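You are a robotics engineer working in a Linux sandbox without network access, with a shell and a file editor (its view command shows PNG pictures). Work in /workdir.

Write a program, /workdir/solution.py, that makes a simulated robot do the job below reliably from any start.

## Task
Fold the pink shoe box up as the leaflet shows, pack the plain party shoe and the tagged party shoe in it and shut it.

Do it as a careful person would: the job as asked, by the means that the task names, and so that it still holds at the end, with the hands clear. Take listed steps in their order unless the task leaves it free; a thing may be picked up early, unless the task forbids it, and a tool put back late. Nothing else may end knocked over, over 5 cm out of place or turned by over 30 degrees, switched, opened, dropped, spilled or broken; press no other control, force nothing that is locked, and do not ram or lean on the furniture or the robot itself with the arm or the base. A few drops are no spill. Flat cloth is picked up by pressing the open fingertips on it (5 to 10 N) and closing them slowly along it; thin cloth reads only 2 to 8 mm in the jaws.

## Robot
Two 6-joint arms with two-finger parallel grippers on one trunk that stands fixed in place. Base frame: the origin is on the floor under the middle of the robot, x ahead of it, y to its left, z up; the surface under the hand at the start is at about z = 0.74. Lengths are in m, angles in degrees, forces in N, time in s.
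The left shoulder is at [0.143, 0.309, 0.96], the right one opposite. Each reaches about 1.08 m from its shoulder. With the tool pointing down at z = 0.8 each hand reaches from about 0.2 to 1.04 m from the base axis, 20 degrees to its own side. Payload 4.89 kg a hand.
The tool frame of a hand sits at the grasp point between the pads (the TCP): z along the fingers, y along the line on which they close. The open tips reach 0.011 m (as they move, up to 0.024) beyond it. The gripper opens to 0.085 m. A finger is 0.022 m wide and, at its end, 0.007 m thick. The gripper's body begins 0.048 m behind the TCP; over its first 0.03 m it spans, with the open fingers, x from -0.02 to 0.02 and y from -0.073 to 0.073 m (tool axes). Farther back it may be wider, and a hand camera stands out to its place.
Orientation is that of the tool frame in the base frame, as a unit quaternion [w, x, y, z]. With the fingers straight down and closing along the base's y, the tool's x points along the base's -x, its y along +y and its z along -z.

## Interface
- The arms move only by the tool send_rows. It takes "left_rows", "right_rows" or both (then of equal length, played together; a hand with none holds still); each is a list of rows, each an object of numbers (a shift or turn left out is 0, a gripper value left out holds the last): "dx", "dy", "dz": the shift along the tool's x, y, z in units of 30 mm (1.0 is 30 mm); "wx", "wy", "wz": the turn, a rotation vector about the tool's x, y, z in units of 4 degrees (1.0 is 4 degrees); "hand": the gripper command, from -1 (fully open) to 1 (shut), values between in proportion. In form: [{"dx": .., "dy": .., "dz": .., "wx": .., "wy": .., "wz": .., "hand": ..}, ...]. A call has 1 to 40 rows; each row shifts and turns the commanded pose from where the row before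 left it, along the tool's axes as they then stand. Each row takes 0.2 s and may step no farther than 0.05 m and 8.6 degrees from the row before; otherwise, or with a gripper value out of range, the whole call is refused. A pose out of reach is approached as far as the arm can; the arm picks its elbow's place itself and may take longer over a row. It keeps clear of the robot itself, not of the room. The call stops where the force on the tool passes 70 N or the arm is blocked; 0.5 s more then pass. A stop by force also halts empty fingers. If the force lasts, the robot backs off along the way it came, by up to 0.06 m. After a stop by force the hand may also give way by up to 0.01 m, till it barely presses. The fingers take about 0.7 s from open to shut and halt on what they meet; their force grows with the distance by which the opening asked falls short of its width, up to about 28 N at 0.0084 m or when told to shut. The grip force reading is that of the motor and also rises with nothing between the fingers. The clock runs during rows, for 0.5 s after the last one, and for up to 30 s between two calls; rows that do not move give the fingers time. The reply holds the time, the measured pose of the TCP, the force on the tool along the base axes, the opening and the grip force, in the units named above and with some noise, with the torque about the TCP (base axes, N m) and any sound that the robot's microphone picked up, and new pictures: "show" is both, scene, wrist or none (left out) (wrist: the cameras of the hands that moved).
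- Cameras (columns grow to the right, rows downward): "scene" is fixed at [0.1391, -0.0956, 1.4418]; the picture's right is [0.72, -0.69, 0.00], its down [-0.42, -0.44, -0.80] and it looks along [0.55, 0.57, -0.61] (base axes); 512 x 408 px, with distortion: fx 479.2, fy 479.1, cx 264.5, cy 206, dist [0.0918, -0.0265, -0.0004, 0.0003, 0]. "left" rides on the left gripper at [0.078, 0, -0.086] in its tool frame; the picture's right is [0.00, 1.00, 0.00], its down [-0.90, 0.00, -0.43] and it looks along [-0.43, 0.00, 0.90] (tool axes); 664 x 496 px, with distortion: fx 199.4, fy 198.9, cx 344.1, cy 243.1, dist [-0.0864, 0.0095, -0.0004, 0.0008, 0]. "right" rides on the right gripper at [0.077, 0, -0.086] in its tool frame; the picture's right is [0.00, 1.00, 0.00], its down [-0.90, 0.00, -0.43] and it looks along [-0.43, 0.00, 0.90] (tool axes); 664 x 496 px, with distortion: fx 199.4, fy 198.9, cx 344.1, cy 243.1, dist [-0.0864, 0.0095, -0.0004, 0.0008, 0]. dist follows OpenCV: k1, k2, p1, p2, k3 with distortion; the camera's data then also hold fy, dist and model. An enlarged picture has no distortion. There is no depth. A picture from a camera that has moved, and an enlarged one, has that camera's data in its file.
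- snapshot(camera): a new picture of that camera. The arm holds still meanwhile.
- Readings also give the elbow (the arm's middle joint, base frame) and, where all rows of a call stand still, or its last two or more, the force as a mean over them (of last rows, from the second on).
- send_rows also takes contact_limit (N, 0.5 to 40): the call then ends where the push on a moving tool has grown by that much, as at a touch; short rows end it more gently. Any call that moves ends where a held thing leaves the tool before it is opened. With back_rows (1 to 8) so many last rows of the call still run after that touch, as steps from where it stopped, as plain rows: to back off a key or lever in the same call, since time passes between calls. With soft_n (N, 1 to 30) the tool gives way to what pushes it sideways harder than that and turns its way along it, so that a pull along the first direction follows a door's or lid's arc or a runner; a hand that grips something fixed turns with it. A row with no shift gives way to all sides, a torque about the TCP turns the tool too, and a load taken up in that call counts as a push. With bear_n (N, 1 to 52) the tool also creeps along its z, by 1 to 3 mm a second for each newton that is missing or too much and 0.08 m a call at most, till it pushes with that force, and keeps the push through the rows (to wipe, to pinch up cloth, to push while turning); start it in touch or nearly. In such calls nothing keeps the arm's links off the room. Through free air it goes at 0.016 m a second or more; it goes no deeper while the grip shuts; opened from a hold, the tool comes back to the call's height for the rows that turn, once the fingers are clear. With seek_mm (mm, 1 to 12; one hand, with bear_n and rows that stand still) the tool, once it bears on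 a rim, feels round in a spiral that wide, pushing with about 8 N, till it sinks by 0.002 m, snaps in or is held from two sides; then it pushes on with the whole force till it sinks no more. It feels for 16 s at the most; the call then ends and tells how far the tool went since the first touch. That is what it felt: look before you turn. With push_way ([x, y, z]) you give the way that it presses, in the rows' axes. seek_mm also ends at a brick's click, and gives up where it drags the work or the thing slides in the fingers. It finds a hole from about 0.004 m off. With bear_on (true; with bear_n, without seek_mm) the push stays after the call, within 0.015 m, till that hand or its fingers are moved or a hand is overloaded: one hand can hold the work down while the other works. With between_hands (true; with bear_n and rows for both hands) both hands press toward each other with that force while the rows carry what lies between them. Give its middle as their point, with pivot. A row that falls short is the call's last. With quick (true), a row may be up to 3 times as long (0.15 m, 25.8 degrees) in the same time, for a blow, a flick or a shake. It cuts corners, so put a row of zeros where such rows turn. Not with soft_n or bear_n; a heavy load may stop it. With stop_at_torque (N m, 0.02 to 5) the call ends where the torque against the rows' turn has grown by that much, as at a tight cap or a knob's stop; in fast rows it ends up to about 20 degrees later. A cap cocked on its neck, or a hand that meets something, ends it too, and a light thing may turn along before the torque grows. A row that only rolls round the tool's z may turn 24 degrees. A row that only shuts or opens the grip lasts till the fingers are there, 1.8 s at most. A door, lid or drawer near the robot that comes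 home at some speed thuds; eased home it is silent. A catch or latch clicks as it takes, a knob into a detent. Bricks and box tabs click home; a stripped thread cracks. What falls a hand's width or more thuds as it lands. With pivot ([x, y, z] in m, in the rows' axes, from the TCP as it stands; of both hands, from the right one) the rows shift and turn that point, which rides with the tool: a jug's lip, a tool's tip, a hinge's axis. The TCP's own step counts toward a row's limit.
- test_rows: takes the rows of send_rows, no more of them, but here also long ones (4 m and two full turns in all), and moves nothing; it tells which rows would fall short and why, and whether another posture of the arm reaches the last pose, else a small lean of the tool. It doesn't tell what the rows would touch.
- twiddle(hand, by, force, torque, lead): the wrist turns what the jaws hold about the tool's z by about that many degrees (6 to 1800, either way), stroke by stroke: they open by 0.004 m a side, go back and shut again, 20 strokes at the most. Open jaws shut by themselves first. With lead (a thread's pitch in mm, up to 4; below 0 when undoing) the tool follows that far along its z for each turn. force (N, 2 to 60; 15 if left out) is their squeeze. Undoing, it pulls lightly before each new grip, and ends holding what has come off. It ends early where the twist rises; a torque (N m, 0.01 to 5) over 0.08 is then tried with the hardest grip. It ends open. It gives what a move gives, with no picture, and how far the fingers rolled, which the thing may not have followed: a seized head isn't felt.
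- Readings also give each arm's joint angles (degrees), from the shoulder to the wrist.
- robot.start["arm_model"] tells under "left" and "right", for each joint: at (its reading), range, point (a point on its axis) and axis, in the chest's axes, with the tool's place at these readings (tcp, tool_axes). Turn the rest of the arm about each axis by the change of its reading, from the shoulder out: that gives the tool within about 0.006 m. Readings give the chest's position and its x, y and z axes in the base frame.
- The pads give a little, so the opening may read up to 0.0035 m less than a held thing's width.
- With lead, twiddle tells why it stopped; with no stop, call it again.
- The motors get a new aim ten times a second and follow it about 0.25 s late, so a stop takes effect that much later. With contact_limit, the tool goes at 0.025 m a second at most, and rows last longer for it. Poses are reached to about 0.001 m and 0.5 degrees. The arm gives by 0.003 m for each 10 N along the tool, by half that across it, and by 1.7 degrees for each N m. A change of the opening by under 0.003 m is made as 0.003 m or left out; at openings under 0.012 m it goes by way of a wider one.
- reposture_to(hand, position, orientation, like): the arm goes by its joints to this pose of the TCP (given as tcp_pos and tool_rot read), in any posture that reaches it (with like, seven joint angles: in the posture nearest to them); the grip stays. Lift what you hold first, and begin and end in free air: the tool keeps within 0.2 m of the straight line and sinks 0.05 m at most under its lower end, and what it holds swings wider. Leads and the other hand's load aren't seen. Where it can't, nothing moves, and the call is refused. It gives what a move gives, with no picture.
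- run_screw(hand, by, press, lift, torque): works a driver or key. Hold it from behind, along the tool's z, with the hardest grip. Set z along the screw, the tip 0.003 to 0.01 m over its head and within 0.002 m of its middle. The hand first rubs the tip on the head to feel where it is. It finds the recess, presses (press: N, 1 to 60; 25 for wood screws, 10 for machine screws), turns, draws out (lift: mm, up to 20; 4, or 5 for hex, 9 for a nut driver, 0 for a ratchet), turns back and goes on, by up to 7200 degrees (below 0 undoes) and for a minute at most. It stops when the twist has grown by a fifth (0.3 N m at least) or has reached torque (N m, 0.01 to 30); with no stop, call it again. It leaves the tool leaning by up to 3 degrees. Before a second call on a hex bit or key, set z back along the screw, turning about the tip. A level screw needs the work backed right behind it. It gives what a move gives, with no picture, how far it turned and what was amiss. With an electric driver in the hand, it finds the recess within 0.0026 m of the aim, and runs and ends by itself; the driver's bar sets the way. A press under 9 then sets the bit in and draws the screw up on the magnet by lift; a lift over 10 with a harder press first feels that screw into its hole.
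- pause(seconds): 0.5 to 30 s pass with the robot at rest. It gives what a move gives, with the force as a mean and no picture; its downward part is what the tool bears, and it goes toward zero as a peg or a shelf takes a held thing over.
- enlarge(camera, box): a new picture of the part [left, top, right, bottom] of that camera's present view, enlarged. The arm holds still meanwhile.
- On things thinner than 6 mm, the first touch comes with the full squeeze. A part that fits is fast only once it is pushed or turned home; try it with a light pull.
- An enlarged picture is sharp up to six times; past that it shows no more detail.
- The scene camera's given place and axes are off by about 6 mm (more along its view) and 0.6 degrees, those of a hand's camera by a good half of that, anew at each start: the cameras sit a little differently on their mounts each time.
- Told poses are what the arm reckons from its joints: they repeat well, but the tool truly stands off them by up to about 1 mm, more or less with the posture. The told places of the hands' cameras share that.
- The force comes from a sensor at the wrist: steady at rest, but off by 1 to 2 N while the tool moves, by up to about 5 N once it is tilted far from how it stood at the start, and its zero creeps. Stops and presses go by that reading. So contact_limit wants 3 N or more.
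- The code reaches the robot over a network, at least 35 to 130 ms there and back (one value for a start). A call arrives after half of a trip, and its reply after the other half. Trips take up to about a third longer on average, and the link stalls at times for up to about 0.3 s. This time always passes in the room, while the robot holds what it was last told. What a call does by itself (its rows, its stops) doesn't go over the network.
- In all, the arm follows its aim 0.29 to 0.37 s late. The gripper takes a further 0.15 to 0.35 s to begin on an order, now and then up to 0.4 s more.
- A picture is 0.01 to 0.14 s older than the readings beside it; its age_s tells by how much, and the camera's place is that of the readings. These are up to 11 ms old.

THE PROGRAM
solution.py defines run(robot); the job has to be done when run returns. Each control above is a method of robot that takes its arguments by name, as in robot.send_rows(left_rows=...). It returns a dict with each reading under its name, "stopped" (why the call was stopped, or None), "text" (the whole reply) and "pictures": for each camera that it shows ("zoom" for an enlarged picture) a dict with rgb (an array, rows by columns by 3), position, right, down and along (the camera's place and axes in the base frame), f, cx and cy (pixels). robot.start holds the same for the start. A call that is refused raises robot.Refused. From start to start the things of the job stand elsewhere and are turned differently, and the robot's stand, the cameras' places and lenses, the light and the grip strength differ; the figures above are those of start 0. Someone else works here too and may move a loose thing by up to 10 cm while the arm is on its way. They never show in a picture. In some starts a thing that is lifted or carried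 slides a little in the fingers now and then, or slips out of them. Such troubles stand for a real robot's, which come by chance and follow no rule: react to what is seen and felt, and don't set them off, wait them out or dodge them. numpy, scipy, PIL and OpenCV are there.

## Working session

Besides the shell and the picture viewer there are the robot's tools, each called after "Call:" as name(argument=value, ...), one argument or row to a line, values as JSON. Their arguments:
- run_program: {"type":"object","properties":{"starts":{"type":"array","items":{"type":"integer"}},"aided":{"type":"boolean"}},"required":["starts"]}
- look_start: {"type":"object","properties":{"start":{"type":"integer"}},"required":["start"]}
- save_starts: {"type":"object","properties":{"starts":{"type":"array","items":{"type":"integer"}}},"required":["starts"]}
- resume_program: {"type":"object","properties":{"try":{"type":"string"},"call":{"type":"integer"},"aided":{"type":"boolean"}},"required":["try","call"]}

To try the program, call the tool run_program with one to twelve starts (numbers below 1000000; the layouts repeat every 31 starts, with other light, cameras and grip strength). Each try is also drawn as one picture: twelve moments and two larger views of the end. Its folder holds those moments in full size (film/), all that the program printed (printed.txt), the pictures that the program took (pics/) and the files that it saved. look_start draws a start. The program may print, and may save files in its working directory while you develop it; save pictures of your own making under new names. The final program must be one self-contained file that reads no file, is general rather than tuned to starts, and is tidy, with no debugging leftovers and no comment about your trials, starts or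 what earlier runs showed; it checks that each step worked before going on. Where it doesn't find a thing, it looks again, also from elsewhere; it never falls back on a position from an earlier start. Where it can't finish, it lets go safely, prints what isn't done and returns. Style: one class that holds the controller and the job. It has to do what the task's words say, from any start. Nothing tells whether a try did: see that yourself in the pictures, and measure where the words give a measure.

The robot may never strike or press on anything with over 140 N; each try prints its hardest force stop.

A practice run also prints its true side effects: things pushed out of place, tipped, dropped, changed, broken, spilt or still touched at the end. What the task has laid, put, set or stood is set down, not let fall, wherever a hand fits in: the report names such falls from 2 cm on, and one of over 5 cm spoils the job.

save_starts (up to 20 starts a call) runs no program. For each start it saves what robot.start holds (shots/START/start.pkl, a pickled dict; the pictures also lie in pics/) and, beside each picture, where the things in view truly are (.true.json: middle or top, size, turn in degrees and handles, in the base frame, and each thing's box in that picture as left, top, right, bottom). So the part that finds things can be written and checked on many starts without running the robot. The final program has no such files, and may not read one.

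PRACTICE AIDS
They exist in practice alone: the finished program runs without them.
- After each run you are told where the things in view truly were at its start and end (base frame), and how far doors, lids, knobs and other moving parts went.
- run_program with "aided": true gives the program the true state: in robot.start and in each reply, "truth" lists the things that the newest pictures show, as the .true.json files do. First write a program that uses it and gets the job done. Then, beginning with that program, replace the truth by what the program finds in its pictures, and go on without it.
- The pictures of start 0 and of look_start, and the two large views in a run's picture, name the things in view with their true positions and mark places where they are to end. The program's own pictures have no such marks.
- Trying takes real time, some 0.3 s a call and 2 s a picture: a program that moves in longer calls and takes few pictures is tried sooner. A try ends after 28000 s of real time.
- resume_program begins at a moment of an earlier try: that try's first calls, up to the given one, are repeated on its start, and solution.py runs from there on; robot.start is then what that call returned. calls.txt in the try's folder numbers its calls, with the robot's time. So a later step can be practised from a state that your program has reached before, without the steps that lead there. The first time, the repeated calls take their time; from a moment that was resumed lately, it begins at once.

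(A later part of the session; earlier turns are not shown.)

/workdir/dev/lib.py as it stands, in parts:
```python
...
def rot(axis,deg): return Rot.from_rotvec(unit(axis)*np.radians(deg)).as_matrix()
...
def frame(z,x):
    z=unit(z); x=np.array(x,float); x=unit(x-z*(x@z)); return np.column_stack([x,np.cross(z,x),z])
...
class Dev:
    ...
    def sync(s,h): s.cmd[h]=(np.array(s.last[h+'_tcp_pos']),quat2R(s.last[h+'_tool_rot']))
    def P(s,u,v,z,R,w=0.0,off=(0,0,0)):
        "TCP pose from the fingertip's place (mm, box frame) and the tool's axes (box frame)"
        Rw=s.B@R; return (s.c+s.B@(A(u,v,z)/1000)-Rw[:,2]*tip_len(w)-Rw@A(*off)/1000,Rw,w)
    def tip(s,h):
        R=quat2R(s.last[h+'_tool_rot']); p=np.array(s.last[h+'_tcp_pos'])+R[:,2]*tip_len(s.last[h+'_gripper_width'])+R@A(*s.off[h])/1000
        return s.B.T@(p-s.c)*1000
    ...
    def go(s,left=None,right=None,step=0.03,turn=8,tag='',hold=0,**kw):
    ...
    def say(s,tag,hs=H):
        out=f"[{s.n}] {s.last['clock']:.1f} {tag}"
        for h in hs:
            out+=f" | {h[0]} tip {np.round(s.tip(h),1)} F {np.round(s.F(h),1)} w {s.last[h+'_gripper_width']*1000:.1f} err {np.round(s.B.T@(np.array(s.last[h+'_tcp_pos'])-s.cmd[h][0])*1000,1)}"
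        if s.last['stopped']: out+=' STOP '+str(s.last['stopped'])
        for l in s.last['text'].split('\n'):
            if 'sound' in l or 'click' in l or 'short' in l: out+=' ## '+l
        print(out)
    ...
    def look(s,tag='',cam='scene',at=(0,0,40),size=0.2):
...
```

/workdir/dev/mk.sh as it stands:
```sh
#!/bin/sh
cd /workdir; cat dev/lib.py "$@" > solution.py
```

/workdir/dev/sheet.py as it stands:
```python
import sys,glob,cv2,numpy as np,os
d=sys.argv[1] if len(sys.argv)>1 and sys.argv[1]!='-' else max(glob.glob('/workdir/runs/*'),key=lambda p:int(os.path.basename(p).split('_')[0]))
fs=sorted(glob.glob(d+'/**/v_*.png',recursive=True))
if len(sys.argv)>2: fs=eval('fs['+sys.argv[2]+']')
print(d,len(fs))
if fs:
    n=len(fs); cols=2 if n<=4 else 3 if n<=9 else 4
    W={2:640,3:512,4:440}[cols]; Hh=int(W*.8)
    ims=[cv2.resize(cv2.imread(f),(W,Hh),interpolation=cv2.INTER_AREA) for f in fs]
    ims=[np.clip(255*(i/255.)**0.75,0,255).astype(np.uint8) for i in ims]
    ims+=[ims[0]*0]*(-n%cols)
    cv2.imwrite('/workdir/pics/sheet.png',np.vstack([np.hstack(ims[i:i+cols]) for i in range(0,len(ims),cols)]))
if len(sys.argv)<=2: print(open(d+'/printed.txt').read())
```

Call:
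run_program(
  starts=[10],
  aided=true,
)

```text
start 10: the program ran to its end; ended at 28 s after 21 calls; force stops 0; side effects: shoebox is still touched; picture: runs/006_start10/film.png
truly, at the start (base frame, m): pink shoe box middle [0.659, -0.012, 0.741], turned -126.0 degrees; plain party shoe middle [0.974, 0.12, 0.76], turned -64.0 degrees; pink shoe box inside top [0.663, -0.014, 0.743], turned -126.0 degrees; tagged party shoe middle [0.6, -0.288, 0.76], turned -12.0 degrees; pink shoe box left front ear middle [0.657, 0.157, 0.741], turned to -0.0 degrees (shut 90.0, open 0.0); pink shoe box right back ear middle [0.661, -0.18, 0.741], turned to 0.0 degrees (shut 90.0, open 0.0); pink shoe box right lid wing middle [0.753, -0.227, 0.741], turned to 0.0 degrees (shut 90.0, open 0.0); pink shoe box left inner wall middle [0.781, 0.159, 0.741], turned to 0.0 degrees (shut 90.0, open 0.0); pink shoe box left wall top middle [0.761, 0.131, 0.741], turned to 0.0 degrees (shut 90.0, open 0.0); pink shoe box right inner wall middle [0.538, -0.182, 0.741], turned to 0.0 degrees (shut 90.0, open 0.0); pink shoe box right wall top middle [0.558, -0.154, 0.741], turned to 0.0 degrees (shut 90.0, open 0.0); pink shoe box left outer wall middle [0.741, 0.102, 0.741], turned to 0.0 degrees (shut 90.0, open 0.0); pink shoe box right outer wall middle [0.578, -0.126, 0.741], turned to 0.0 degrees (shut 90.0, open 0.0); pink shoe box front wall middle [0.578, 0.047, 0.741], turned to 0.0 degrees (shut 90.0, open 0.0); pink shoe box back wall middle [0.741, -0.07, 0.741], turned to -0.0 degrees (shut 90.0, open 0.0); pink shoe box lid middle [0.822, -0.128, 0.741], turned to -0.0 degrees (shut 90.0, open 0.0)
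truly, at the end (base frame, m): pink shoe box middle [0.66, -0.011, 0.741], turned -126.0 degrees; plain party shoe middle [0.974, 0.12, 0.76], turned -64.0 degrees; pink shoe box inside top [0.663, -0.014, 0.743], turned -126.0 degrees; tagged party shoe middle [0.6, -0.288, 0.76], turned -12.0 degrees; pink shoe box front wall middle [0.578, 0.047, 0.741], turned to 0.0 degrees (shut 90.0, open 0.0); pink shoe box back wall middle [0.742, -0.07, 0.741], turned to 0.0 degrees (shut 90.0, open 0.0); pink shoe box right outer wall middle [0.578, -0.125, 0.741], turned to 0.0 degrees (shut 90.0, open 0.0); pink shoe box right back ear middle [0.661, -0.18, 0.742], turned to 0.0 degrees (shut 90.0, open 0.0); pink shoe box left front ear middle [0.658, 0.157, 0.742], turned to 0.0 degrees (shut 90.0, open 0.0); pink shoe box right wall top middle [0.558, -0.154, 0.742], turned to -0.0 degrees (shut 90.0, open 0.0); pink shoe box right front ear middle [0.5, -0.065, 0.742], turned to 0.0 degrees (shut 90.0, open 0.0); pink shoe box left outer wall middle [0.741, 0.102, 0.741], turned to 0.0 degrees (shut 90.0, open 0.0); pink shoe box right inner wall middle [0.538, -0.182, 0.742], turned to -0.0 degrees (shut 90.0, open 0.0); pink shoe box lid middle [0.822, -0.127, 0.741], turned to -0.0 degrees (shut 90.0, open 0.0); pink shoe box left wall top middle [0.761, 0.131, 0.742], turned to -0.0 degrees (shut 90.0, open 0.0); pink shoe box left back ear middle [0.82, 0.042, 0.742], turned to 0.0 degrees (shut 90.0, open 0.0)
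truly, parts that move: pink shoe box left front ear turns from 90 (shut) to 0 (open) degrees: -0 at the start, -0 to -0 on the way, 0 at the end; pink shoe box right back ear turns from 90 (shut) to 0 (open) degrees: 0 at the start, 0 to 0 on the way, 0 at the end; pink shoe box right lid wing turns from 90 (shut) to 0 (open) degrees: 0 at the start, 0 to 0 on the way, 0 at the end; pink shoe box left inner wall turns from 90 (shut) to 0 (open) degrees: 0 at the start, 0 to 0 on the way, 0 at the end; pink shoe box left wall top turns from 90 (shut) to 0 (open) degrees: 0 at the start, 0 to 0 on the way, -0 at the end; pink shoe box right inner wall turns from 90 (shut) to 0 (open) degrees: 0 at the start, 0 to 0 on the way, -0 at the end; pink shoe box right wall top turns from 90 (shut) to 0 (open) degrees: 0 at the start, 0 to 0 on the way, -0 at the end; pink shoe box left outer wall turns from 90 (shut) to 0 (open) degrees: 0 at the start, 0 to 0 on the way, 0 at the end
[1] 2.7 above | l tip [-138.    29.8   59.9] F [-0.5  0.7  0.6] w 40.0 err [-0.1 -0.1 -0.1] | r tip [ 19.8 -29.9  60.9] F [ 0.2 -0.7  0. ] w 0.0 err [-0.2  0.   0.9]
[2] 3.8  | l tip [-137.9   30.     8.2] F [-0.6  0.8  0.3] w 40.0 err [-0.   0.1  0.2] | r tip [ 19.9 -30.1  10.3] F [ 0.4 -1.2  0.1] w 0.0 err [-0.  -0.1  0.3]
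[3] 5.7  | r tip [ 20.2 -29.9   3.3] F [-2.8 -3.9 17.7] w 0.0 err [ 0.1 -0.2  9.1]
[4] 7.4 touch | l tip [-138.6   30.     1.8] F [-0.2  0.2  0.5] w 40.0 err [0. 0. 0.] STOP stopped in row 6 (left hand): the force on the tool changed by as much as was asked; the commanded pose now lies on the row's line, as far along as the tool got
[5] 8.8 u-135 | l tip [-135.1   29.4    1.7] F [-1.9  0.4  2.8] w 40.0 err [ 0.1 -0.7  0.3]
[6] 10.1 u-133 | l tip [-132.6   30.     1.7] F [-1.9  0.9  3.1] w 40.0 err [ 0.5 -0.1  0.3]
[7] 11.4 u-132 | l tip [-132.6   30.     1.7] F [-2.1  0.8  3. ] w 40.0 err [-0.5 -0.1  0.3]
[8] 12.7 u-131 | l tip [-131.3   30.     1.8] F [-2.3  0.6  3.3] w 40.0 err [-0.2 -0.   0.4]
[9] 14.0 u-130 | l tip [-130.4   30.1    1.6] F [-2.1  0.6  3.4] w 40.0 err [-0.2  0.   0.2]
[10] 15.3 u-129 | l tip [-129.5   30.2    3.2] F [-3.3  0.3  6.9] w 40.5 err [-0.3  0.1  1.7]
    TRUTH 0 box [0. 1. 1.] yaw -126.0 tilt 0 FW=-0 BW=0 ROW=0 LFE=0 RBE=0 RWT=-0 RFE=0 LOW=0 RIW=-0 L=-0 LWT=-0 LBE=0
[12] 16.9 a3 | l tip [-128.7   30.3    4.8] F [-0.6  0.7  0. ] w 40.0 err [ 0.3  0.1 -0.2]
[13] 18.5 a6 | l tip [-128.6   30.     7.9] F [-0.3  0.5 -0.2] w 40.0 err [ 0.1 -0.1 -0.2]
[14] 20.0 a10 | l tip [-127.5   30.2   12. ] F [-0.   0.7  0.1] w 40.0 err [ 0.7  0.1 -0.3]
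    TRUTH 10 box [0. 1. 1.] yaw -126.0 tilt 0 FW=0 BW=0 ROW=0 LFE=0 RBE=0 RWT=-0 RFE=0 LOW=0 RIW=-0 L=-0 LWT=-0 LBE=0
[16] 21.6 a15 | l tip [-126.6   30.3   16.9] F [-0.4  0.7 -0.2] w 40.0 err [ 0.5  0.2 -0.5]
[17] 23.1 a20 | l tip [-124.8   30.4   22.2] F [-0.6  0.7 -0.2] w 40.0 err [ 0.7  0.2 -0.2]
    TRUTH 20 box [0. 1. 1.] yaw -126.0 tilt 0 FW=0 BW=0 ROW=0 LFE=0 RBE=0 RWT=-0 RFE=0 LOW=0 RIW=-0 L=-0 LWT=-0 LBE=0
[19] 25.1 a30 | l tip [-120.3   29.4   30.9] F [-0.1  0.3  0.1] w 40.0 err [ 0.8 -0.7 -1. ]
[20] 27.4 a45 | l tip [-111.    30.2   43.7] F [-0.6  0.8 -0.2] w 40.0 err [ 0.5  0.1 -0.6]
    TRUTH 45 box [0. 1. 1.] yaw -126.0 tilt 0 FW=0 BW=0 ROW=0 RBE=0 LFE=0 RWT=-0 RFE=0 LOW=0 RIW=-0 L=-0 LWT=-0 LBE=0
```

```bash
cd /workdir; python3 dev/sheet.py - :
```

```text
/workdir/runs/006_start10 4
```

View /workdir/pics/sheet.png

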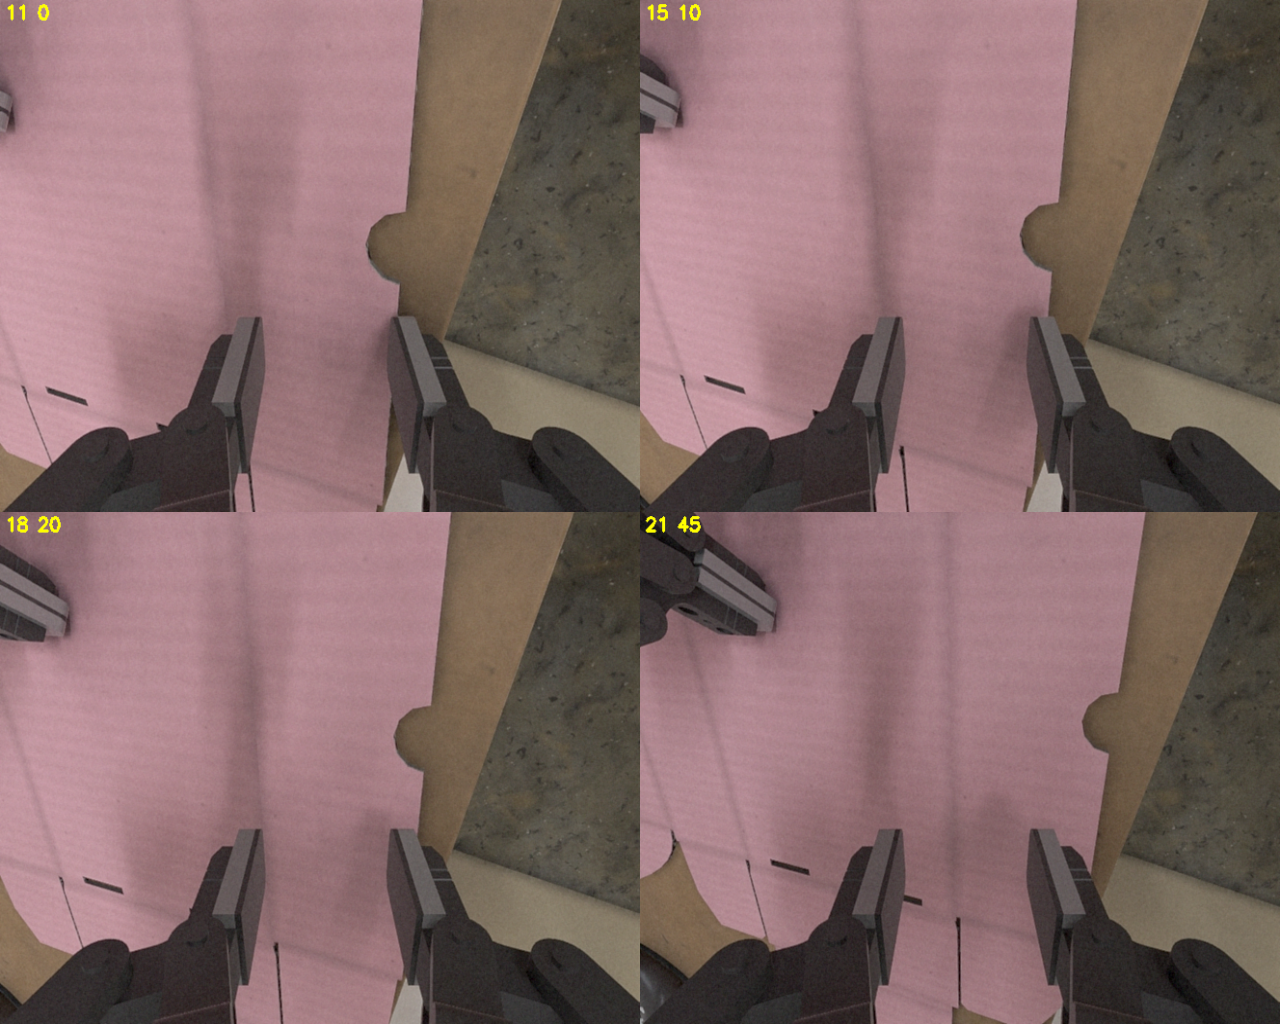

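```bash
cd /workdir; cat > dev/e5.py <<'E'
def run(robot):
    d=Dev(robot)
    RR=frame(rot([1,0,0],30)@D,[-1,0,0])
    RL=frame(rot([0,1,0],-1)@D,[-1,0,0]); w=0.0; off=(-11,0,0); d.off['left']=off
    L=lambda u,z:d.P(u,30,z,RL,w,off)
    d.go(left=L(-138,60),right=d.P(20,-30,60,RR),tag='above')
    d.go(right=d.P(20,-30,10,RR),left=L(-136,8))
    d.go(right=d.P(20,-30,-6,RR),step=0.003)
    d.go(left=L(-136,-5),step=0.002,contact_limit=3,tag='touch')
    z0=d.tip('left')[2]
    for u in (-133,-132,-131,-130,-129):
        d.go(left=L(u,z0),hold=2,tag=f'u{u}')
    d.look('0','right')
    for a in (3,6,10,15,20,30,45):
        t=np.radians(a); r=60
        d.go(left=L(-69-r*np.cos(t),z0+r*np.sin(t)),hold=2,step=0.003,tag=f'a{a}')
        if a in(10,20,45): d.look(str(a),'right')
E
dev/mk.sh dev/e5.py
```

```text
(no output)
```

Call:
run_program(
  starts=[10],
  aided=true,
)

```text
start 10: the program ran to its end; ended at 27 s after 20 calls; force stops 0; side effects: shoebox is still touched; picture: runs/007_start10/film.png
truly, at the start (base frame, m): pink shoe box middle [0.659, -0.012, 0.741], turned -126.0 degrees; plain party shoe middle [0.974, 0.12, 0.76], turned -64.0 degrees; pink shoe box inside top [0.663, -0.014, 0.743], turned -126.0 degrees; tagged party shoe middle [0.6, -0.288, 0.76], turned -12.0 degrees; pink shoe box left front ear middle [0.657, 0.157, 0.741], turned to -0.0 degrees (shut 90.0, open 0.0); pink shoe box right back ear middle [0.661, -0.18, 0.741], turned to 0.0 degrees (shut 90.0, open 0.0); pink shoe box right lid wing middle [0.753, -0.227, 0.741], turned to 0.0 degrees (shut 90.0, open 0.0); pink shoe box left inner wall middle [0.781, 0.159, 0.741], turned to 0.0 degrees (shut 90.0, open 0.0); pink shoe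 box left wall top middle [0.761, 0.131, 0.741], turned to 0.0 degrees (shut 90.0, open 0.0); pink shoe box right inner wall middle [0.538, -0.182, 0.741], turned to 0.0 degrees (shut 90.0, open 0.0); pink shoe box right wall top middle [0.558, -0.154, 0.741], turned to 0.0 degrees (shut 90.0, open 0.0); pink shoe box left outer wall middle [0.741, 0.102, 0.741], turned to 0.0 degrees (shut 90.0, open 0.0); pink shoe box right outer wall middle [0.578, -0.126, 0.741], turned to 0.0 degrees (shut 90.0, open 0.0); pink shoe box front wall middle [0.578, 0.047, 0.741], turned to 0.0 degrees (shut 90.0, open 0.0); pink shoe box back wall middle [0.741, -0.07, 0.741], turned to -0.0 degrees (shut 90.0, open 0.0); pink shoe box lid middle [0.822, -0.128, 0.741], turned to -0.0 degrees (shut 90.0, open 0.0)
truly, at the end (base frame, m): pink shoe box middle [0.662, -0.013, 0.741], turned -126.0 degrees; plain party shoe middle [0.974, 0.12, 0.76], turned -64.0 degrees; pink shoe box inside top [0.665, -0.016, 0.743], turned -126.0 degrees; tagged party shoe middle [0.6, -0.288, 0.76], turned -12.0 degrees; pink shoe box front wall middle [0.581, 0.046, 0.742], turned to 1.2 degrees (shut 90.0, open 0.0); pink shoe box back wall middle [0.743, -0.073, 0.741], turned to 0.0 degrees (shut 90.0, open 0.0); pink shoe box right outer wall middle [0.579, -0.126, 0.741], turned to 0.0 degrees (shut 90.0, open 0.0); pink shoe box right back ear middle [0.662, -0.182, 0.742], turned to 0.0 degrees (shut 90.0, open 0.0); pink shoe box left front ear middle [0.662, 0.155, 0.742], turned to 0.0 degrees (shut 90.0, open 0.0); pink shoe box right wall top middle [0.559, -0.154, 0.742], turned to -0.0 degrees (shut 90.0, open 0.0); pink shoe box right front ear middle [0.502, -0.064, 0.742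], turned to 0.0 degrees (shut 90.0, open 0.0); pink shoe box right inner wall middle [0.538, -0.182, 0.742], turned to -0.0 degrees (shut 90.0, open 0.0); pink shoe box left outer wall middle [0.745, 0.1, 0.741], turned to 0.0 degrees (shut 90.0, open 0.0); pink shoe box lid middle [0.823, -0.131, 0.741], turned to -0.0 degrees (shut 90.0, open 0.0); pink shoe box left back ear middle [0.822, 0.038, 0.742], turned to 0.0 degrees (shut 90.0, open 0.0); pink shoe box right lid wing middle [0.753, -0.229, 0.742], turned to 0.0 degrees (shut 90.0, open 0.0)
truly, parts that move: pink shoe box left front ear turns from 90 (shut) to 0 (open) degrees: -0 at the start, -0 to -0 on the way, 0 at the end; pink shoe box right back ear turns from 90 (shut) to 0 (open) degrees: 0 at the start, 0 to 0 on the way, 0 at the end; pink shoe box right lid wing turns from 90 (shut) to 0 (open) degrees: 0 at the start, 0 to 0 on the way, 0 at the end; pink shoe box left inner wall turns from 90 (shut) to 0 (open) degrees: 0 at the start, 0 to 0 on the way, 0 at the end; pink shoe box left wall top turns from 90 (shut) to 0 (open) degrees: 0 at the start, 0 to 0 on the way, 0 at the end; pink shoe box right inner wall turns from 90 (shut) to 0 (open) degrees: 0 at the start, 0 to 0 on the way, -0 at the end; pink shoe box right wall top turns from 90 (shut) to 0 (open) degrees: 0 at the start, 0 to 0 on the way, -0 at the end; pink shoe box left outer wall turns from 90 (shut) to 0 (open) degrees: 0 at the start, 0 to 0 on the way, 0 at the end
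[1] 2.7 above | l tip [-138.4   30.3   60.7] F [-0.4  0.3  0.5] w 0.0 err [-0.5  0.4  0.7] | r tip [ 19.7 -29.9  60.6] F [ 0.2 -0.4  0.4] w 0.0 err [-0.2  0.1  0.6]
[2] 3.8  | l tip [-136.5   30.1    7.8] F [-0.2  0.1  0.3] w 0.0 err [-0.6  0.2 -0.2] | r tip [ 20.1 -29.9  10.4] F [ 0.2 -1.   0.1] w 0.0 err [0.1 0.1 0.4]
[3] 5.7  | r tip [ 20.  -29.9   3.5] F [-2.7 -4.2 18.1] w 0.0 err [ 0.  -0.1  9.4]
[4] 7.7 touch | l tip [-136.4   30.     0.1] F [0.1 0.1 0.4] w 0.0 err [0. 0. 0.] STOP stopped in row 7 (left hand): the force on the tool changed by as much as was asked; the commanded pose now lies on the row's line, as far along as the tool got
[5] 9.0 u-133 | l tip [-132.4   29.6    0.1] F [-0.4 -0.1  0. ] w 0.0 err [ 0.7 -0.4  0.1]
[6] 10.3 u-132 | l tip [-132.5   29.7    0.1] F [-0.3  0.1  0.3] w 0.0 err [-0.4 -0.4  0.1]
[7] 11.6 u-131 | l tip [-131.5   30.1    0.1] F [-2.2  0.6 -0.1] w 0.0 err [-0.4 -0.   0.1]
[8] 12.9 u-130 | l tip [-130.6   30.3    0. ] F [-2.7  0.4  0.3] w 0.0 err [-0.4  0.2 -0. ]
[9] 14.2 u-129 | l tip [-129.6   30.6    0. ] F [-3.1  0.6  0.6] w 0.0 err [-0.4  0.5 -0. ]
    TRUTH 0 box [2. 0. 1.] yaw -126.0 tilt 0 FW=0 BW=0 ROW=0 LFE=0 RBE=0 RWT=-0 RFE=0 RIW=-0 LOW=0 L=0 LBE=0 RLW=0
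[11] 15.9 a3 | l tip [-128.7   30.2    2.9] F [-0.6  0.6 -0.4] w 0.0 err [ 0.3  0.1 -0.3]
[12] 17.4 a6 | l tip [-128.2   30.3    6.2] F [-0.3  0.2 -0.3] w 0.0 err [ 0.6  0.3 -0.1]
[13] 18.9 a10 | l tip [-127.7   29.4   10.3] F [ 0.   0.1 -0.5] w 0.0 err [ 0.5 -0.6 -0.2]
    TRUTH 10 box [3. 1. 1.] yaw -126.0 tilt 0 FW=1 BW=0 ROW=0 LFE=0 RBE=0 RWT=-0 RFE=0 RIW=-0 LOW=0 L=-0 LBE=0 RLW=0
[15] 20.5 a15 | l tip [-127.2   29.8   15.3] F [ 0.1 -0.  -0.1] w 0.0 err [-0.2 -0.3 -0.3]
[16] 22.2 a20 | l tip [-125.8   29.8   20.5] F [-0.1  0.1  0. ] w 0.0 err [-0.3 -0.2 -0.1]
    TRUTH 20 box [3. 1. 1.] yaw -126.0 tilt 0 FW=1 BW=0 ROW=0 LFE=0 RBE=0 RWT=-0 RFE=0 RIW=-0 LOW=0 L=-0 LBE=0 RLW=0
[18] 24.3 a30 | l tip [-120.8   30.3   30. ] F [ 0.1  0.2 -0.1] w 0.0 err [ 0.2  0.3 -0. ]
[19] 26.6 a45 | l tip [-111.4   30.    41.7] F [-0.2  0.1 -0.4] w 0.0 err [ 0.1 -0.  -0.8]
    TRUTH 45 box [3. 1. 1.] yaw -126.0 tilt 0 FW=1 BW=0 ROW=0 RBE=0 LFE=0 RWT=-0 RFE=0 RIW=-0 LOW=0 L=-0 LBE=0 RLW=0
```

```bash
cd /workdir; cat > dev/e6.py <<'E'
def run(robot):
    d=Dev(robot)
    RR=frame(rot([0,1,0],12)@rot([1,0,0],12)@D,[0,-1,0])
    RR=frame(rot([0,1,0],15)@D,[0,-1,0])
    RL=frame(rot([0,1,0],-1)@D,[-1,0,0]); w=0.0; off=(-11,0,0); d.off['left']=off
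    L=lambda u,z:d.P(u,-30,z,RL,w,off)
    d.go(left=L(-138,60),right=d.P(30,-30,60,RR),tag='above')
    d.go(right=d.P(30,-30,10,RR),left=L(-136,8))
    d.go(right=d.P(30,-30,-12,RR),step=0.003)
    d.go(left=L(-136,-5),step=0.002,contact_limit=3,tag='touch')
    z0=d.tip('left')[2]
    for u in (-132,-130,-128,-126):
        d.go(left=L(u,z0),hold=2,tag=f'u{u}'); d.say('',['right'])
    d.look('0','right')
    for a in (1,2,4,6,10,15,20,30,45):
        t=np.radians(a); r=57
        d.go(left=L(-69-r*np.cos(t),z0+r*np.sin(t)),hold=2,step=0.003,tag=f'a{a}')
        if a in(4,10,20,45): d.look(str(a),'right')
E
dev/mk.sh dev/e6.py
```

```text
(no output)
```

Call:
run_program(
  starts=[10],
  aided=true,
)

```text
start 10: the program ran to its end; ended at 28 s after 22 calls; force stops 0; side effects: shoebox is still touched; picture: runs/008_start10/film.png
truly, at the start (base frame, m): pink shoe box middle [0.659, -0.012, 0.741], turned -126.0 degrees; plain party shoe middle [0.974, 0.12, 0.76], turned -64.0 degrees; pink shoe box inside top [0.663, -0.014, 0.743], turned -126.0 degrees; tagged party shoe middle [0.6, -0.288, 0.76], turned -12.0 degrees; pink shoe box left front ear middle [0.657, 0.157, 0.741], turned to -0.0 degrees (shut 90.0, open 0.0); pink shoe box right back ear middle [0.661, -0.18, 0.741], turned to 0.0 degrees (shut 90.0, open 0.0); pink shoe box right lid wing middle [0.753, -0.227, 0.741], turned to 0.0 degrees (shut 90.0, open 0.0); pink shoe box left inner wall middle [0.781, 0.159, 0.741], turned to 0.0 degrees (shut 90.0, open 0.0); pink shoe box left wall top middle [0.761, 0.131, 0.741], turned to 0.0 degrees (shut 90.0, open 0.0); pink shoe box right inner wall middle [0.538, -0.182, 0.741], turned to 0.0 degrees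 (shut 90.0, open 0.0); pink shoe box right wall top middle [0.558, -0.154, 0.741], turned to 0.0 degrees (shut 90.0, open 0.0); pink shoe box left outer wall middle [0.741, 0.102, 0.741], turned to 0.0 degrees (shut 90.0, open 0.0); pink shoe box right outer wall middle [0.578, -0.126, 0.741], turned to 0.0 degrees (shut 90.0, open 0.0); pink shoe box front wall middle [0.578, 0.047, 0.741], turned to 0.0 degrees (shut 90.0, open 0.0); pink shoe box back wall middle [0.741, -0.07, 0.741], turned to -0.0 degrees (shut 90.0, open 0.0); pink shoe box lid middle [0.822, -0.128, 0.741], turned to -0.0 degrees (shut 90.0, open 0.0)
truly, at the end (base frame, m): pink shoe box middle [0.664, -0.014, 0.741], turned -125.0 degrees; plain party shoe middle [0.974, 0.12, 0.76], turned -64.0 degrees; pink shoe box inside top [0.667, -0.017, 0.743], turned -125.0 degrees; tagged party shoe middle [0.6, -0.288, 0.76], turned -12.0 degrees; pink shoe box front wall middle [0.582, 0.044, 0.742], turned to 1.1 degrees (shut 90.0, open 0.0); pink shoe box back wall middle [0.746, -0.072, 0.741], turned to 0.0 degrees (shut 90.0, open 0.0); pink shoe box right outer wall middle [0.583, -0.128, 0.742], turned to 0.0 degrees (shut 90.0, open 0.0); pink shoe box right front ear middle [0.504, -0.068, 0.742], turned to 0.0 degrees (shut 90.0, open 0.0); pink shoe box right back ear middle [0.666, -0.183, 0.742], turned to 0.0 degrees (shut 90.0, open 0.0); pink shoe box right wall top middle [0.562, -0.157, 0.742], turned to -0.0 degrees (shut 90.0, open 0.0); pink shoe box lid middle [0.826, -0.13, 0.741], turned to -0.0 degrees (shut 90.0, open 0.0); pink shoe box left outer wall middle [0.745, 0.1, 0.742], turned to 0.0 degrees (shut 90.0, open 0.0); pink shoe box left front ear middle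 [0.661, 0.154, 0.742], turned to 0.0 degrees (shut 90.0, open 0.0); pink shoe box left back ear middle [0.823, 0.039, 0.742], turned to 0.0 degrees (shut 90.0, open 0.0); pink shoe box right inner wall middle [0.543, -0.185, 0.742], turned to -0.0 degrees (shut 90.0, open 0.0); pink shoe box right lid wing middle [0.758, -0.229, 0.742], turned to 0.0 degrees (shut 90.0, open 0.0)
truly, parts that move: pink shoe box left front ear turns from 90 (shut) to 0 (open) degrees: -0 at the start, -0 to -0 on the way, 0 at the end; pink shoe box right back ear turns from 90 (shut) to 0 (open) degrees: 0 at the start, 0 to 0 on the way, 0 at the end; pink shoe box right lid wing turns from 90 (shut) to 0 (open) degrees: 0 at the start, 0 to 0 on the way, 0 at the end; pink shoe box left inner wall turns from 90 (shut) to 0 (open) degrees: 0 at the start, 0 to 0 on the way, 0 at the end; pink shoe box left wall top turns from 90 (shut) to 0 (open) degrees: 0 at the start, 0 to 0 on the way, 0 at the end; pink shoe box right inner wall turns from 90 (shut) to 0 (open) degrees: 0 at the start, 0 to 0 on the way, -0 at the end; pink shoe box right wall top turns from 90 (shut) to 0 (open) degrees: 0 at the start, 0 to 0 on the way, -0 at the end; pink shoe box left outer wall turns from 90 (shut) to 0 (open) degrees: 0 at the start, 0 to 0 on the way, 0 at the end
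ip [ 30.1 -29.8  10.7] F [-0.6 -0.1  0.5] w 0.0 err [0.  0.2 0.7]
[3] 6.1  | r tip [ 30.  -29.9   2.4] F [-6.9 -8.1 32.1] w 0.0 err [ 0.   0.1 14.4]
[4] 8.1 touch | l tip [-136.   -29.7    0.4] F [-0.2 -0.   2.5] w 0.0 err [0. 0. 0.] STOP stopped in row 7 (left hand): the force on the tool changed by as much as was asked; the commanded pose now lies on the row's line, as far along as the tool got
[5] 9.4 u-132 | l tip [-132.2  -29.9    0.3] F [-1.7  0.3  3.1] w 0.0 err [-0.2  0.1 -0.1]
[5] 9.4  | r tip [ 30.4 -29.4   3.2] F [-1.2 -0.4  2.8] w 0.0 err [ 0.5  0.6 15.2]
[6] 10.7 u-130 | l tip [-130.8  -30.3    0. ] F [-4.2  0.3  4.1] w 0.0 err [-0.7 -0.3 -0.3]
[6] 10.7  | r tip [ 30.8 -29.5   3.2] F [-1.   0.3  2.3] w 0.0 err [ 0.8  0.5 15.2]
[7] 12.0 u-128 | l tip [-129.5  -30.3    0.2] F [-4.  -0.1  2.5] w 0.0 err [-1.3 -0.3 -0.1]
[7] 12.0  | r tip [ 31.  -29.3   3.2] F [ 0.5 -0.9  3.1] w 0.0 err [ 1.1  0.6 15.2]
[8] 13.3 u-126 | l tip [-127.   -30.5    0. ] F [-4.1  0.2  2.1] w 0.0 err [-0.9 -0.5 -0.3]
[8] 13.3  | r tip [ 31.  -29.4   3.2] F [ 0.3 -0.6  3.3] w 0.0 err [ 1.   0.6 15.2]
    TRUTH 0 box [4. 1. 1.] yaw -125.0 tilt 0 FW=-0 BW=0 ROW=0 RFE=0 RBE=0 RWT=-0 L=0 LFE=0 LOW=0 LBE=0 RIW=-0 RLW=0
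[10] 14.7 a1 | l tip [-127.   -30.5    0. ] F [-4.2  0.4  2.3] w 0.0 err [-0.9 -0.5 -1.3]
[11] 16.0 a2 | l tip [-126.7  -30.6    0.1] F [-3.1  0.2 -0.2] w 0.0 err [-0.6 -0.5 -2.2]
[12] 17.4 a4 | l tip [-126.3  -30.5    2.3] F [-2.9  0.5 -1. ] w 0.0 err [-0.4 -0.5 -2. ]
    TRUTH 4 box [4. 1. 2.] yaw -125.0 tilt 0 FW=2 BW=0 ROW=0 RFE=0 RBE=0 RWT=-0 L=-0 LFE=0 LOW=0 LBE=0 RIW=-0 RLW=0
[14] 18.8 a6 | l tip [-126.3  -30.5    5. ] F [-2.6  0.6 -0.2] w 0.0 err [-0.5 -0.5 -1.3]
[15] 20.3 a10 | l tip [-125.5  -30.7    9.6] F [-0.1  0.1  0. ] w 0.0 err [-0.4 -0.6 -0.7]
    TRUTH 10 box [5. 1. 1.] yaw -125.0 tilt 0 FW=1 BW=-0 ROW=0 RFE=0 RBE=0 RWT=-0 L=0 LFE=0 LOW=0 LBE=0 RIW=-0 RLW=0
[17] 21.9 a15 | l tip [-124.2  -30.3   14.3] F [ 0.3  0.1 -0.2] w 0.0 err [-0.1 -0.3 -0.9]
[18] 23.4 a20 | l tip [-122.7  -30.3   19.4] F [ 0.   0.3 -0.1] w 0.0 err [-0.1 -0.3 -0.5]
    TRUTH 20 box [5. 1. 1.] yaw -125.0 tilt 0 FW=1 BW=0 ROW=0 RFE=0 RBE=0 RWT=-0 L=-0 LFE=0 LOW=0 LBE=0 RIW=-0 RLW=0
[20] 25.5 a30 | l tip [-118.6  -30.7   27.7] F [-0.   0.2 -0.3] w 0.0 err [-0.2 -0.7 -1.2]
[21] 27.6 a45 | l tip [-108.8  -30.2   39.8] F [-0.4  0.2 -0.2] w 0.0 err [ 0.5 -0.2 -0.9]
    TRUTH 45 box [5. 1. 1.] yaw -125.0 tilt 0 FW=1 BW=0 ROW=0 RFE=0 RBE=0 RWT=-0 L=-0 LOW=0 LFE=0 LBE=0 RIW=-0 RLW=0
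```

```bash
cd /workdir; cat >> dev/lib.py <<'E'
def bear(d,h,n,**kw):
    d.last=d.r.send_rows(**{h+'_rows':[{}]*6},bear_n=n,bear_on=True,**kw); d.n+=1; d.sync(h); d.say('bear',[h])
E
cat > dev/e6.py <<'E'
def run(robot):
    d=Dev(robot)
    RR=frame(rot([0,1,0],15)@D,[0,-1,0])
    RL=frame(rot([0,1,0],-1)@D,[-1,0,0]); w=0.0; off=(-11,0,0); d.off['left']=off
    L=lambda u,z:d.P(u,-30,z,RL,w,off)
    d.go(left=L(-138,60),right=d.P(30,-30,60,RR),tag='above')
    d.go(right=d.P(30,-30,5,RR),left=L(-136,8))
    bear(d,'right',20,push_way=[float(x) for x in RR.T@D])
    d.go(left=L(-136,-5),step=0.002,contact_limit=3,tag='touch')
    z0=d.tip('left')[2]+0.3
    for u in (-132,-130,-128):
        d.go(left=L(u,z0),hold=2,tag=f'u{u}'); d.say('',['right'])
    for a in (2,4,6,10,15,20,30,45):
        t=np.radians(a); r=59
        d.go(left=L(-69-r*np.cos(t),z0+r*np.sin(t)),hold=2,step=0.003,tag=f'a{a}')
        if a in(4,10,20,45): d.look(str(a),'right')
E
dev/mk.sh dev/e6.py
```

```text
(no output)
```

Call:
run_program(
  starts=[10],
  aided=true,
)

```text
start 10: the program ran to its end; ended at 25 s after 19 calls; force stops 0; side effects: shoebox is still touched; picture: runs/009_start10/film.png
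truly, at the start (base frame, m): pink shoe box middle [0.659, -0.012, 0.741], turned -126.0 degrees; plain party shoe middle [0.974, 0.12, 0.76], turned -64.0 degrees; pink shoe box inside top [0.663, -0.014, 0.743], turned -126.0 degrees; tagged party shoe middle [0.6, -0.288, 0.76], turned -12.0 degrees; pink shoe box left front ear middle [0.657, 0.157, 0.741], turned to -0.0 degrees (shut 90.0, open 0.0); pink shoe box right back ear middle [0.661, -0.18, 0.741], turned to 0.0 degrees (shut 90.0, open 0.0); pink shoe box right lid wing middle [0.753, -0.227, 0.741], turned to 0.0 degrees (shut 90.0, open 0.0); pink shoe box left inner wall middle [0.781, 0.159, 0.741], turned to 0.0 degrees (shut 90.0, open 0.0); pink shoe box left wall top middle [0.761, 0.131, 0.741], turned to 0.0 degrees (shut 90.0, open 0.0); pink shoe box right inner wall middle [0.538, -0.182, 0.741], turned to 0.0 degrees (shut 90.0, open 0.0); pink shoe box right wall top middle [0.558, -0.154, 0.741], turned to 0.0 degrees (shut 90.0, open 0.0); pink shoe box left outer wall middle [0.741, 0.102, 0.741], turned to 0.0 degrees (shut 90.0, open 0.0); pink shoe box right outer wall middle [0.578, -0.126, 0.741], turned to 0.0 degrees (shut 90.0, open 0.0); pink shoe box front wall middle [0.578, 0.047, 0.741], turned to 0.0 degrees (shut 90.0, open 0.0); pink shoe box back wall middle [0.741, -0.07, 0.741], turned to -0.0 degrees (shut 90.0, open 0.0); pink shoe box lid middle [0.822, -0.128, 0.741], turned to -0.0 degrees (shut 90.0, open 0.0)
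truly, at the end (base frame, m): pink shoe box middle [0.661, -0.012, 0.741], turned -125.0 degrees; plain party shoe middle [0.974, 0.12, 0.76], turned -64.0 degrees; pink shoe box inside top [0.664, -0.015, 0.743], turned -125.0 degrees; tagged party shoe middle [0.6, -0.288, 0.76], turned -12.0 degrees; pink shoe box front wall middle [0.579, 0.046, 0.741], turned to 0.0 degrees (shut 90.0, open 0.0); pink shoe box back wall middle [0.743, -0.071, 0.741], turned to 0.0 degrees (shut 90.0, open 0.0); pink shoe box right outer wall middle [0.58, -0.127, 0.742], turned to 0.0 degrees (shut 90.0, open 0.0); pink shoe box right back ear middle [0.663, -0.181, 0.742], turned to 0.0 degrees (shut 90.0, open 0.0); pink shoe box right front ear middle [0.501, -0.066, 0.742], turned to 0.0 degrees (shut 90.0, open 0.0); pink shoe box right wall top middle [0.56, -0.155, 0.742], turned to -0.0 degrees (shut 90.0, open 0.0); pink shoe box lid middle [0.824, -0.128, 0.742], turned to -0.0 degrees (shut 90.0, open 0.0); pink shoe box left outer wall middle [0.742, 0.102, 0.742], turned to 0.0 degrees (shut 90.0, open 0.0); pink shoe box left front ear middle [0.659, 0.156, 0.742], turned to 0.0 degrees (shut 90.0, open 0.0); pink shoe box left back ear middle [0.821, 0.041, 0.742], turned to 0.0 degrees (shut 90.0, open 0.0); pink shoe box right inner wall middle [0.54, -0.183, 0.742], turned to -0.0 degrees (shut 90.0, open 0.0); pink shoe box right lid wing middle [0.756, -0.227, 0.742], turned to 0.0 degrees (shut 90.0, open 0.0)
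truly, parts that move: pink shoe box left front ear turns from 90 (shut) to 0 (open) degrees: -0 at the start, -0 to -0 on the way, 0 at the end; pink shoe box right back ear turns from 90 (shut) to 0 (open) degrees: 0 at the start, 0 to 0 on the way, 0 at the end; pink shoe box right lid wing turns from 90 (shut) to 0 (open) degrees: 0 at the start, 0 to 0 on the way, 0 at the end; pink shoe box left inner wall turns from 90 (shut) to 0 (open) degrees: 0 at the start, 0 to 0 on the way, 0 at the end; pink shoe box left wall top turns from 90 (shut) to 0 (open) degrees: 0 at the start, 0 to 0 on the way, 0 at the end; pink shoe box right inner wall turns from 90 (shut) to 0 (open) degrees: 0 at the start, 0 to 0 on the way, -0 at the end; pink shoe box right wall top turns from 90 (shut) to 0 (open) degrees: 0 at the start, 0 to 0 on the way, -0 at the end; pink shoe box left outer wall turns from 90 (shut) to 0 (open) degrees: 0 at the start, 0 to 0 on the way, 0 at the end
[1] 2.7 above | l tip [-137.9  -30.    59.8] F [-0.3  0.4  0.5] w 0.0 err [ 0.2 -0.2 -0.2] | r tip [ 29.9 -29.7  59.8] F [-0.8  0.1  0.8] w 0.0 err [-0.2  0.4 -0.2]
[2] 3.8  | l tip [-136.6  -30.1    7.8] F [-0.4  0.2  0.2] w 0.0 err [-0.6 -0.  -0.2] | r tip [ 30.  -29.8   5.1] F [-1.1 -0.   0.5] w 0.0 err [-0.   0.3  0.1]
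[3] 5.7 bear | r tip [ 30.1 -29.6   2.6] F [-4.9 -5.  20.3] w 0.0 err [0. 0. 0.]
[4] 7.7 touch | l tip [-137.   -30.5    0.6] F [0.2 0.  0.5] w 0.0 err [0. 0. 0.] STOP stopped in row 7 (left hand): the force on the tool changed by as much as was asked; the commanded pose now lies on the row's line, as far along as the tool got
[5] 9.0 u-132 | l tip [-131.3  -29.4    0.8] F [-2.3  0.3  0.2] w 0.0 err [ 0.7  0.6 -0.1]
[5] 9.0  | r tip [ 30.2 -29.6   2.6] F [-4.8 -4.5 20.1] w 0.0 err [0.1 0.1 0. ]
[6] 10.3 u-130 | l tip [-131.1  -29.6    0.7] F [-5.8  2.1  3.1] w 0.0 err [-1.   0.4 -0.1]
[6] 10.3  | r tip [ 30.4 -29.6   2.6] F [-3.9 -4.3 19.6] w 0.0 err [0.3 0.1 0. ]
[7] 11.6 u-128 | l tip [-130.   -29.3    0. ] F [-7.3  0.2  1.8] w 0.0 err [-1.8  0.7 -0.8]
[7] 11.6  | r tip [ 31.5 -29.3   2.5] F [-0.6 -3.2 19.1] w 0.0 err [ 1.3  0.3 -0.1]
[8] 12.9 a2 | l tip [-129.9  -29.5    1.3] F [-7.   0.5 -0.5] w 0.0 err [-1.7  0.4 -1.6]
[9] 14.2 a4 | l tip [-130.   -29.5    3.3] F [-6.7  0.3 -1.2] w 0.0 err [-1.9  0.5 -1.6]
    TRUTH 4 box [2. 1. 1.] yaw -125.0 tilt 0 FW=3 BW=0 ROW=0 RFE=0 RBE=0 RWT=0 L=-0 LFE=0 LOW=0 LBE=0 RIW=-0 RLW=0
[11] 15.7 a6 | l tip [-129.8  -29.3    5.2] F [-6.3  0.6 -1.6] w 0.0 err [-1.9  0.6 -1.8]
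[12] 17.2 a10 | l tip [-129.1  -29.6    8.9] F [-5.8  0.3 -2.3] w 0.0 err [-1.8  0.4 -2.2]
    TRUTH 10 box [2. 1. 1.] yaw -125.0 tilt 0 FW=8 BW=0 ROW=0 RFE=0 RBE=0 RWT=0 L=-0 LFE=0 LOW=0 LBE=0 RIW=-0 RLW=0
[14] 18.8 a15 | l tip [-128.2  -29.8   13.7] F [-6.8  0.4 -2.2] w 0.0 err [-1.9  0.2 -2.4]
[15] 20.3 a20 | l tip [-123.7  -29.6   20.3] F [ 0.1 -0.2  0.2] w 0.0 err [ 0.7  0.4 -0.8]
    TRUTH 20 box [2. 1. 1.] yaw -125.0 tilt 0 FW=-0 BW=0 ROW=0 RFE=0 RBE=0 RWT=0 L=-0 LFE=0 LOW=0 LBE=0 RIW=-0 RLW=0
[17] 22.4 a30 | l tip [-119.3  -29.6   29.8] F [-0.4  0.1 -0.3] w 0.0 err [ 0.8  0.4 -0.6]
[18] 24.7 a45 | l tip [-110.   -29.9   41.5] F [-0.4  0.3 -0.2] w 0.0 err [ 0.7  0.1 -1.1]
    TRUTH 45 box [2. 1. 1.] yaw -125.0 tilt 0 FW=0 BW=0 ROW=0 RBE=0 RFE=0 RWT=-0 L=-0 LOW=0 LFE=0 LBE=0 RIW=-0 RLW=0
```

```bash
cd /workdir; cat > dev/e7.py <<'E'
def run(robot):
    d=Dev(robot)
    RR=frame(rot([0,1,0],25)@D,[0,-1,0])
    RL=frame(rot([0,1,0],0.5)@D,[-1,0,0]); w=0.0; off=(-11,0,0); d.off['left']=off
    L=lambda u,z,R=RL:d.P(u,-30,z,R,w,off)
    d.go(left=L(-138,60),right=d.P(40,-30,60,RR),tag='above')
    d.go(right=d.P(40,-30,6,RR),left=L(-136,8))
    bear(d,'right',28,push_way=[float(x) for x in RR.T@D])
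    d.go(left=L(-136,-5),step=0.002,contact_limit=3,tag='touch')
    z0=d.tip('left')[2]
    d.go(left=L(-126,z0-0.5),hold=2,step=0.002,tag=f'push'); d.say('',['right'])
    ue=d.tip('left')[0]; uh=ue+63; r=uh+126
    arc=lambda a:L(uh-r*np.cos(np.radians(a)),z0-0.5+r*np.sin(np.radians(a)))
    for a0,a1 in((0,10),(10,20),(20,30),(30,45),(45,60)):
        d.go(left=[arc(a) for a in np.linspace(a0,a1,5)[1:]],hold=2,tag=f'a{a1}'); d.look(str(a1),'right')
    d.go(left=L(-150,60),step=0.01,tag='off'); d.look('off','right')
E
dev/mk.sh dev/e7.py
```

```text
(no output)
```

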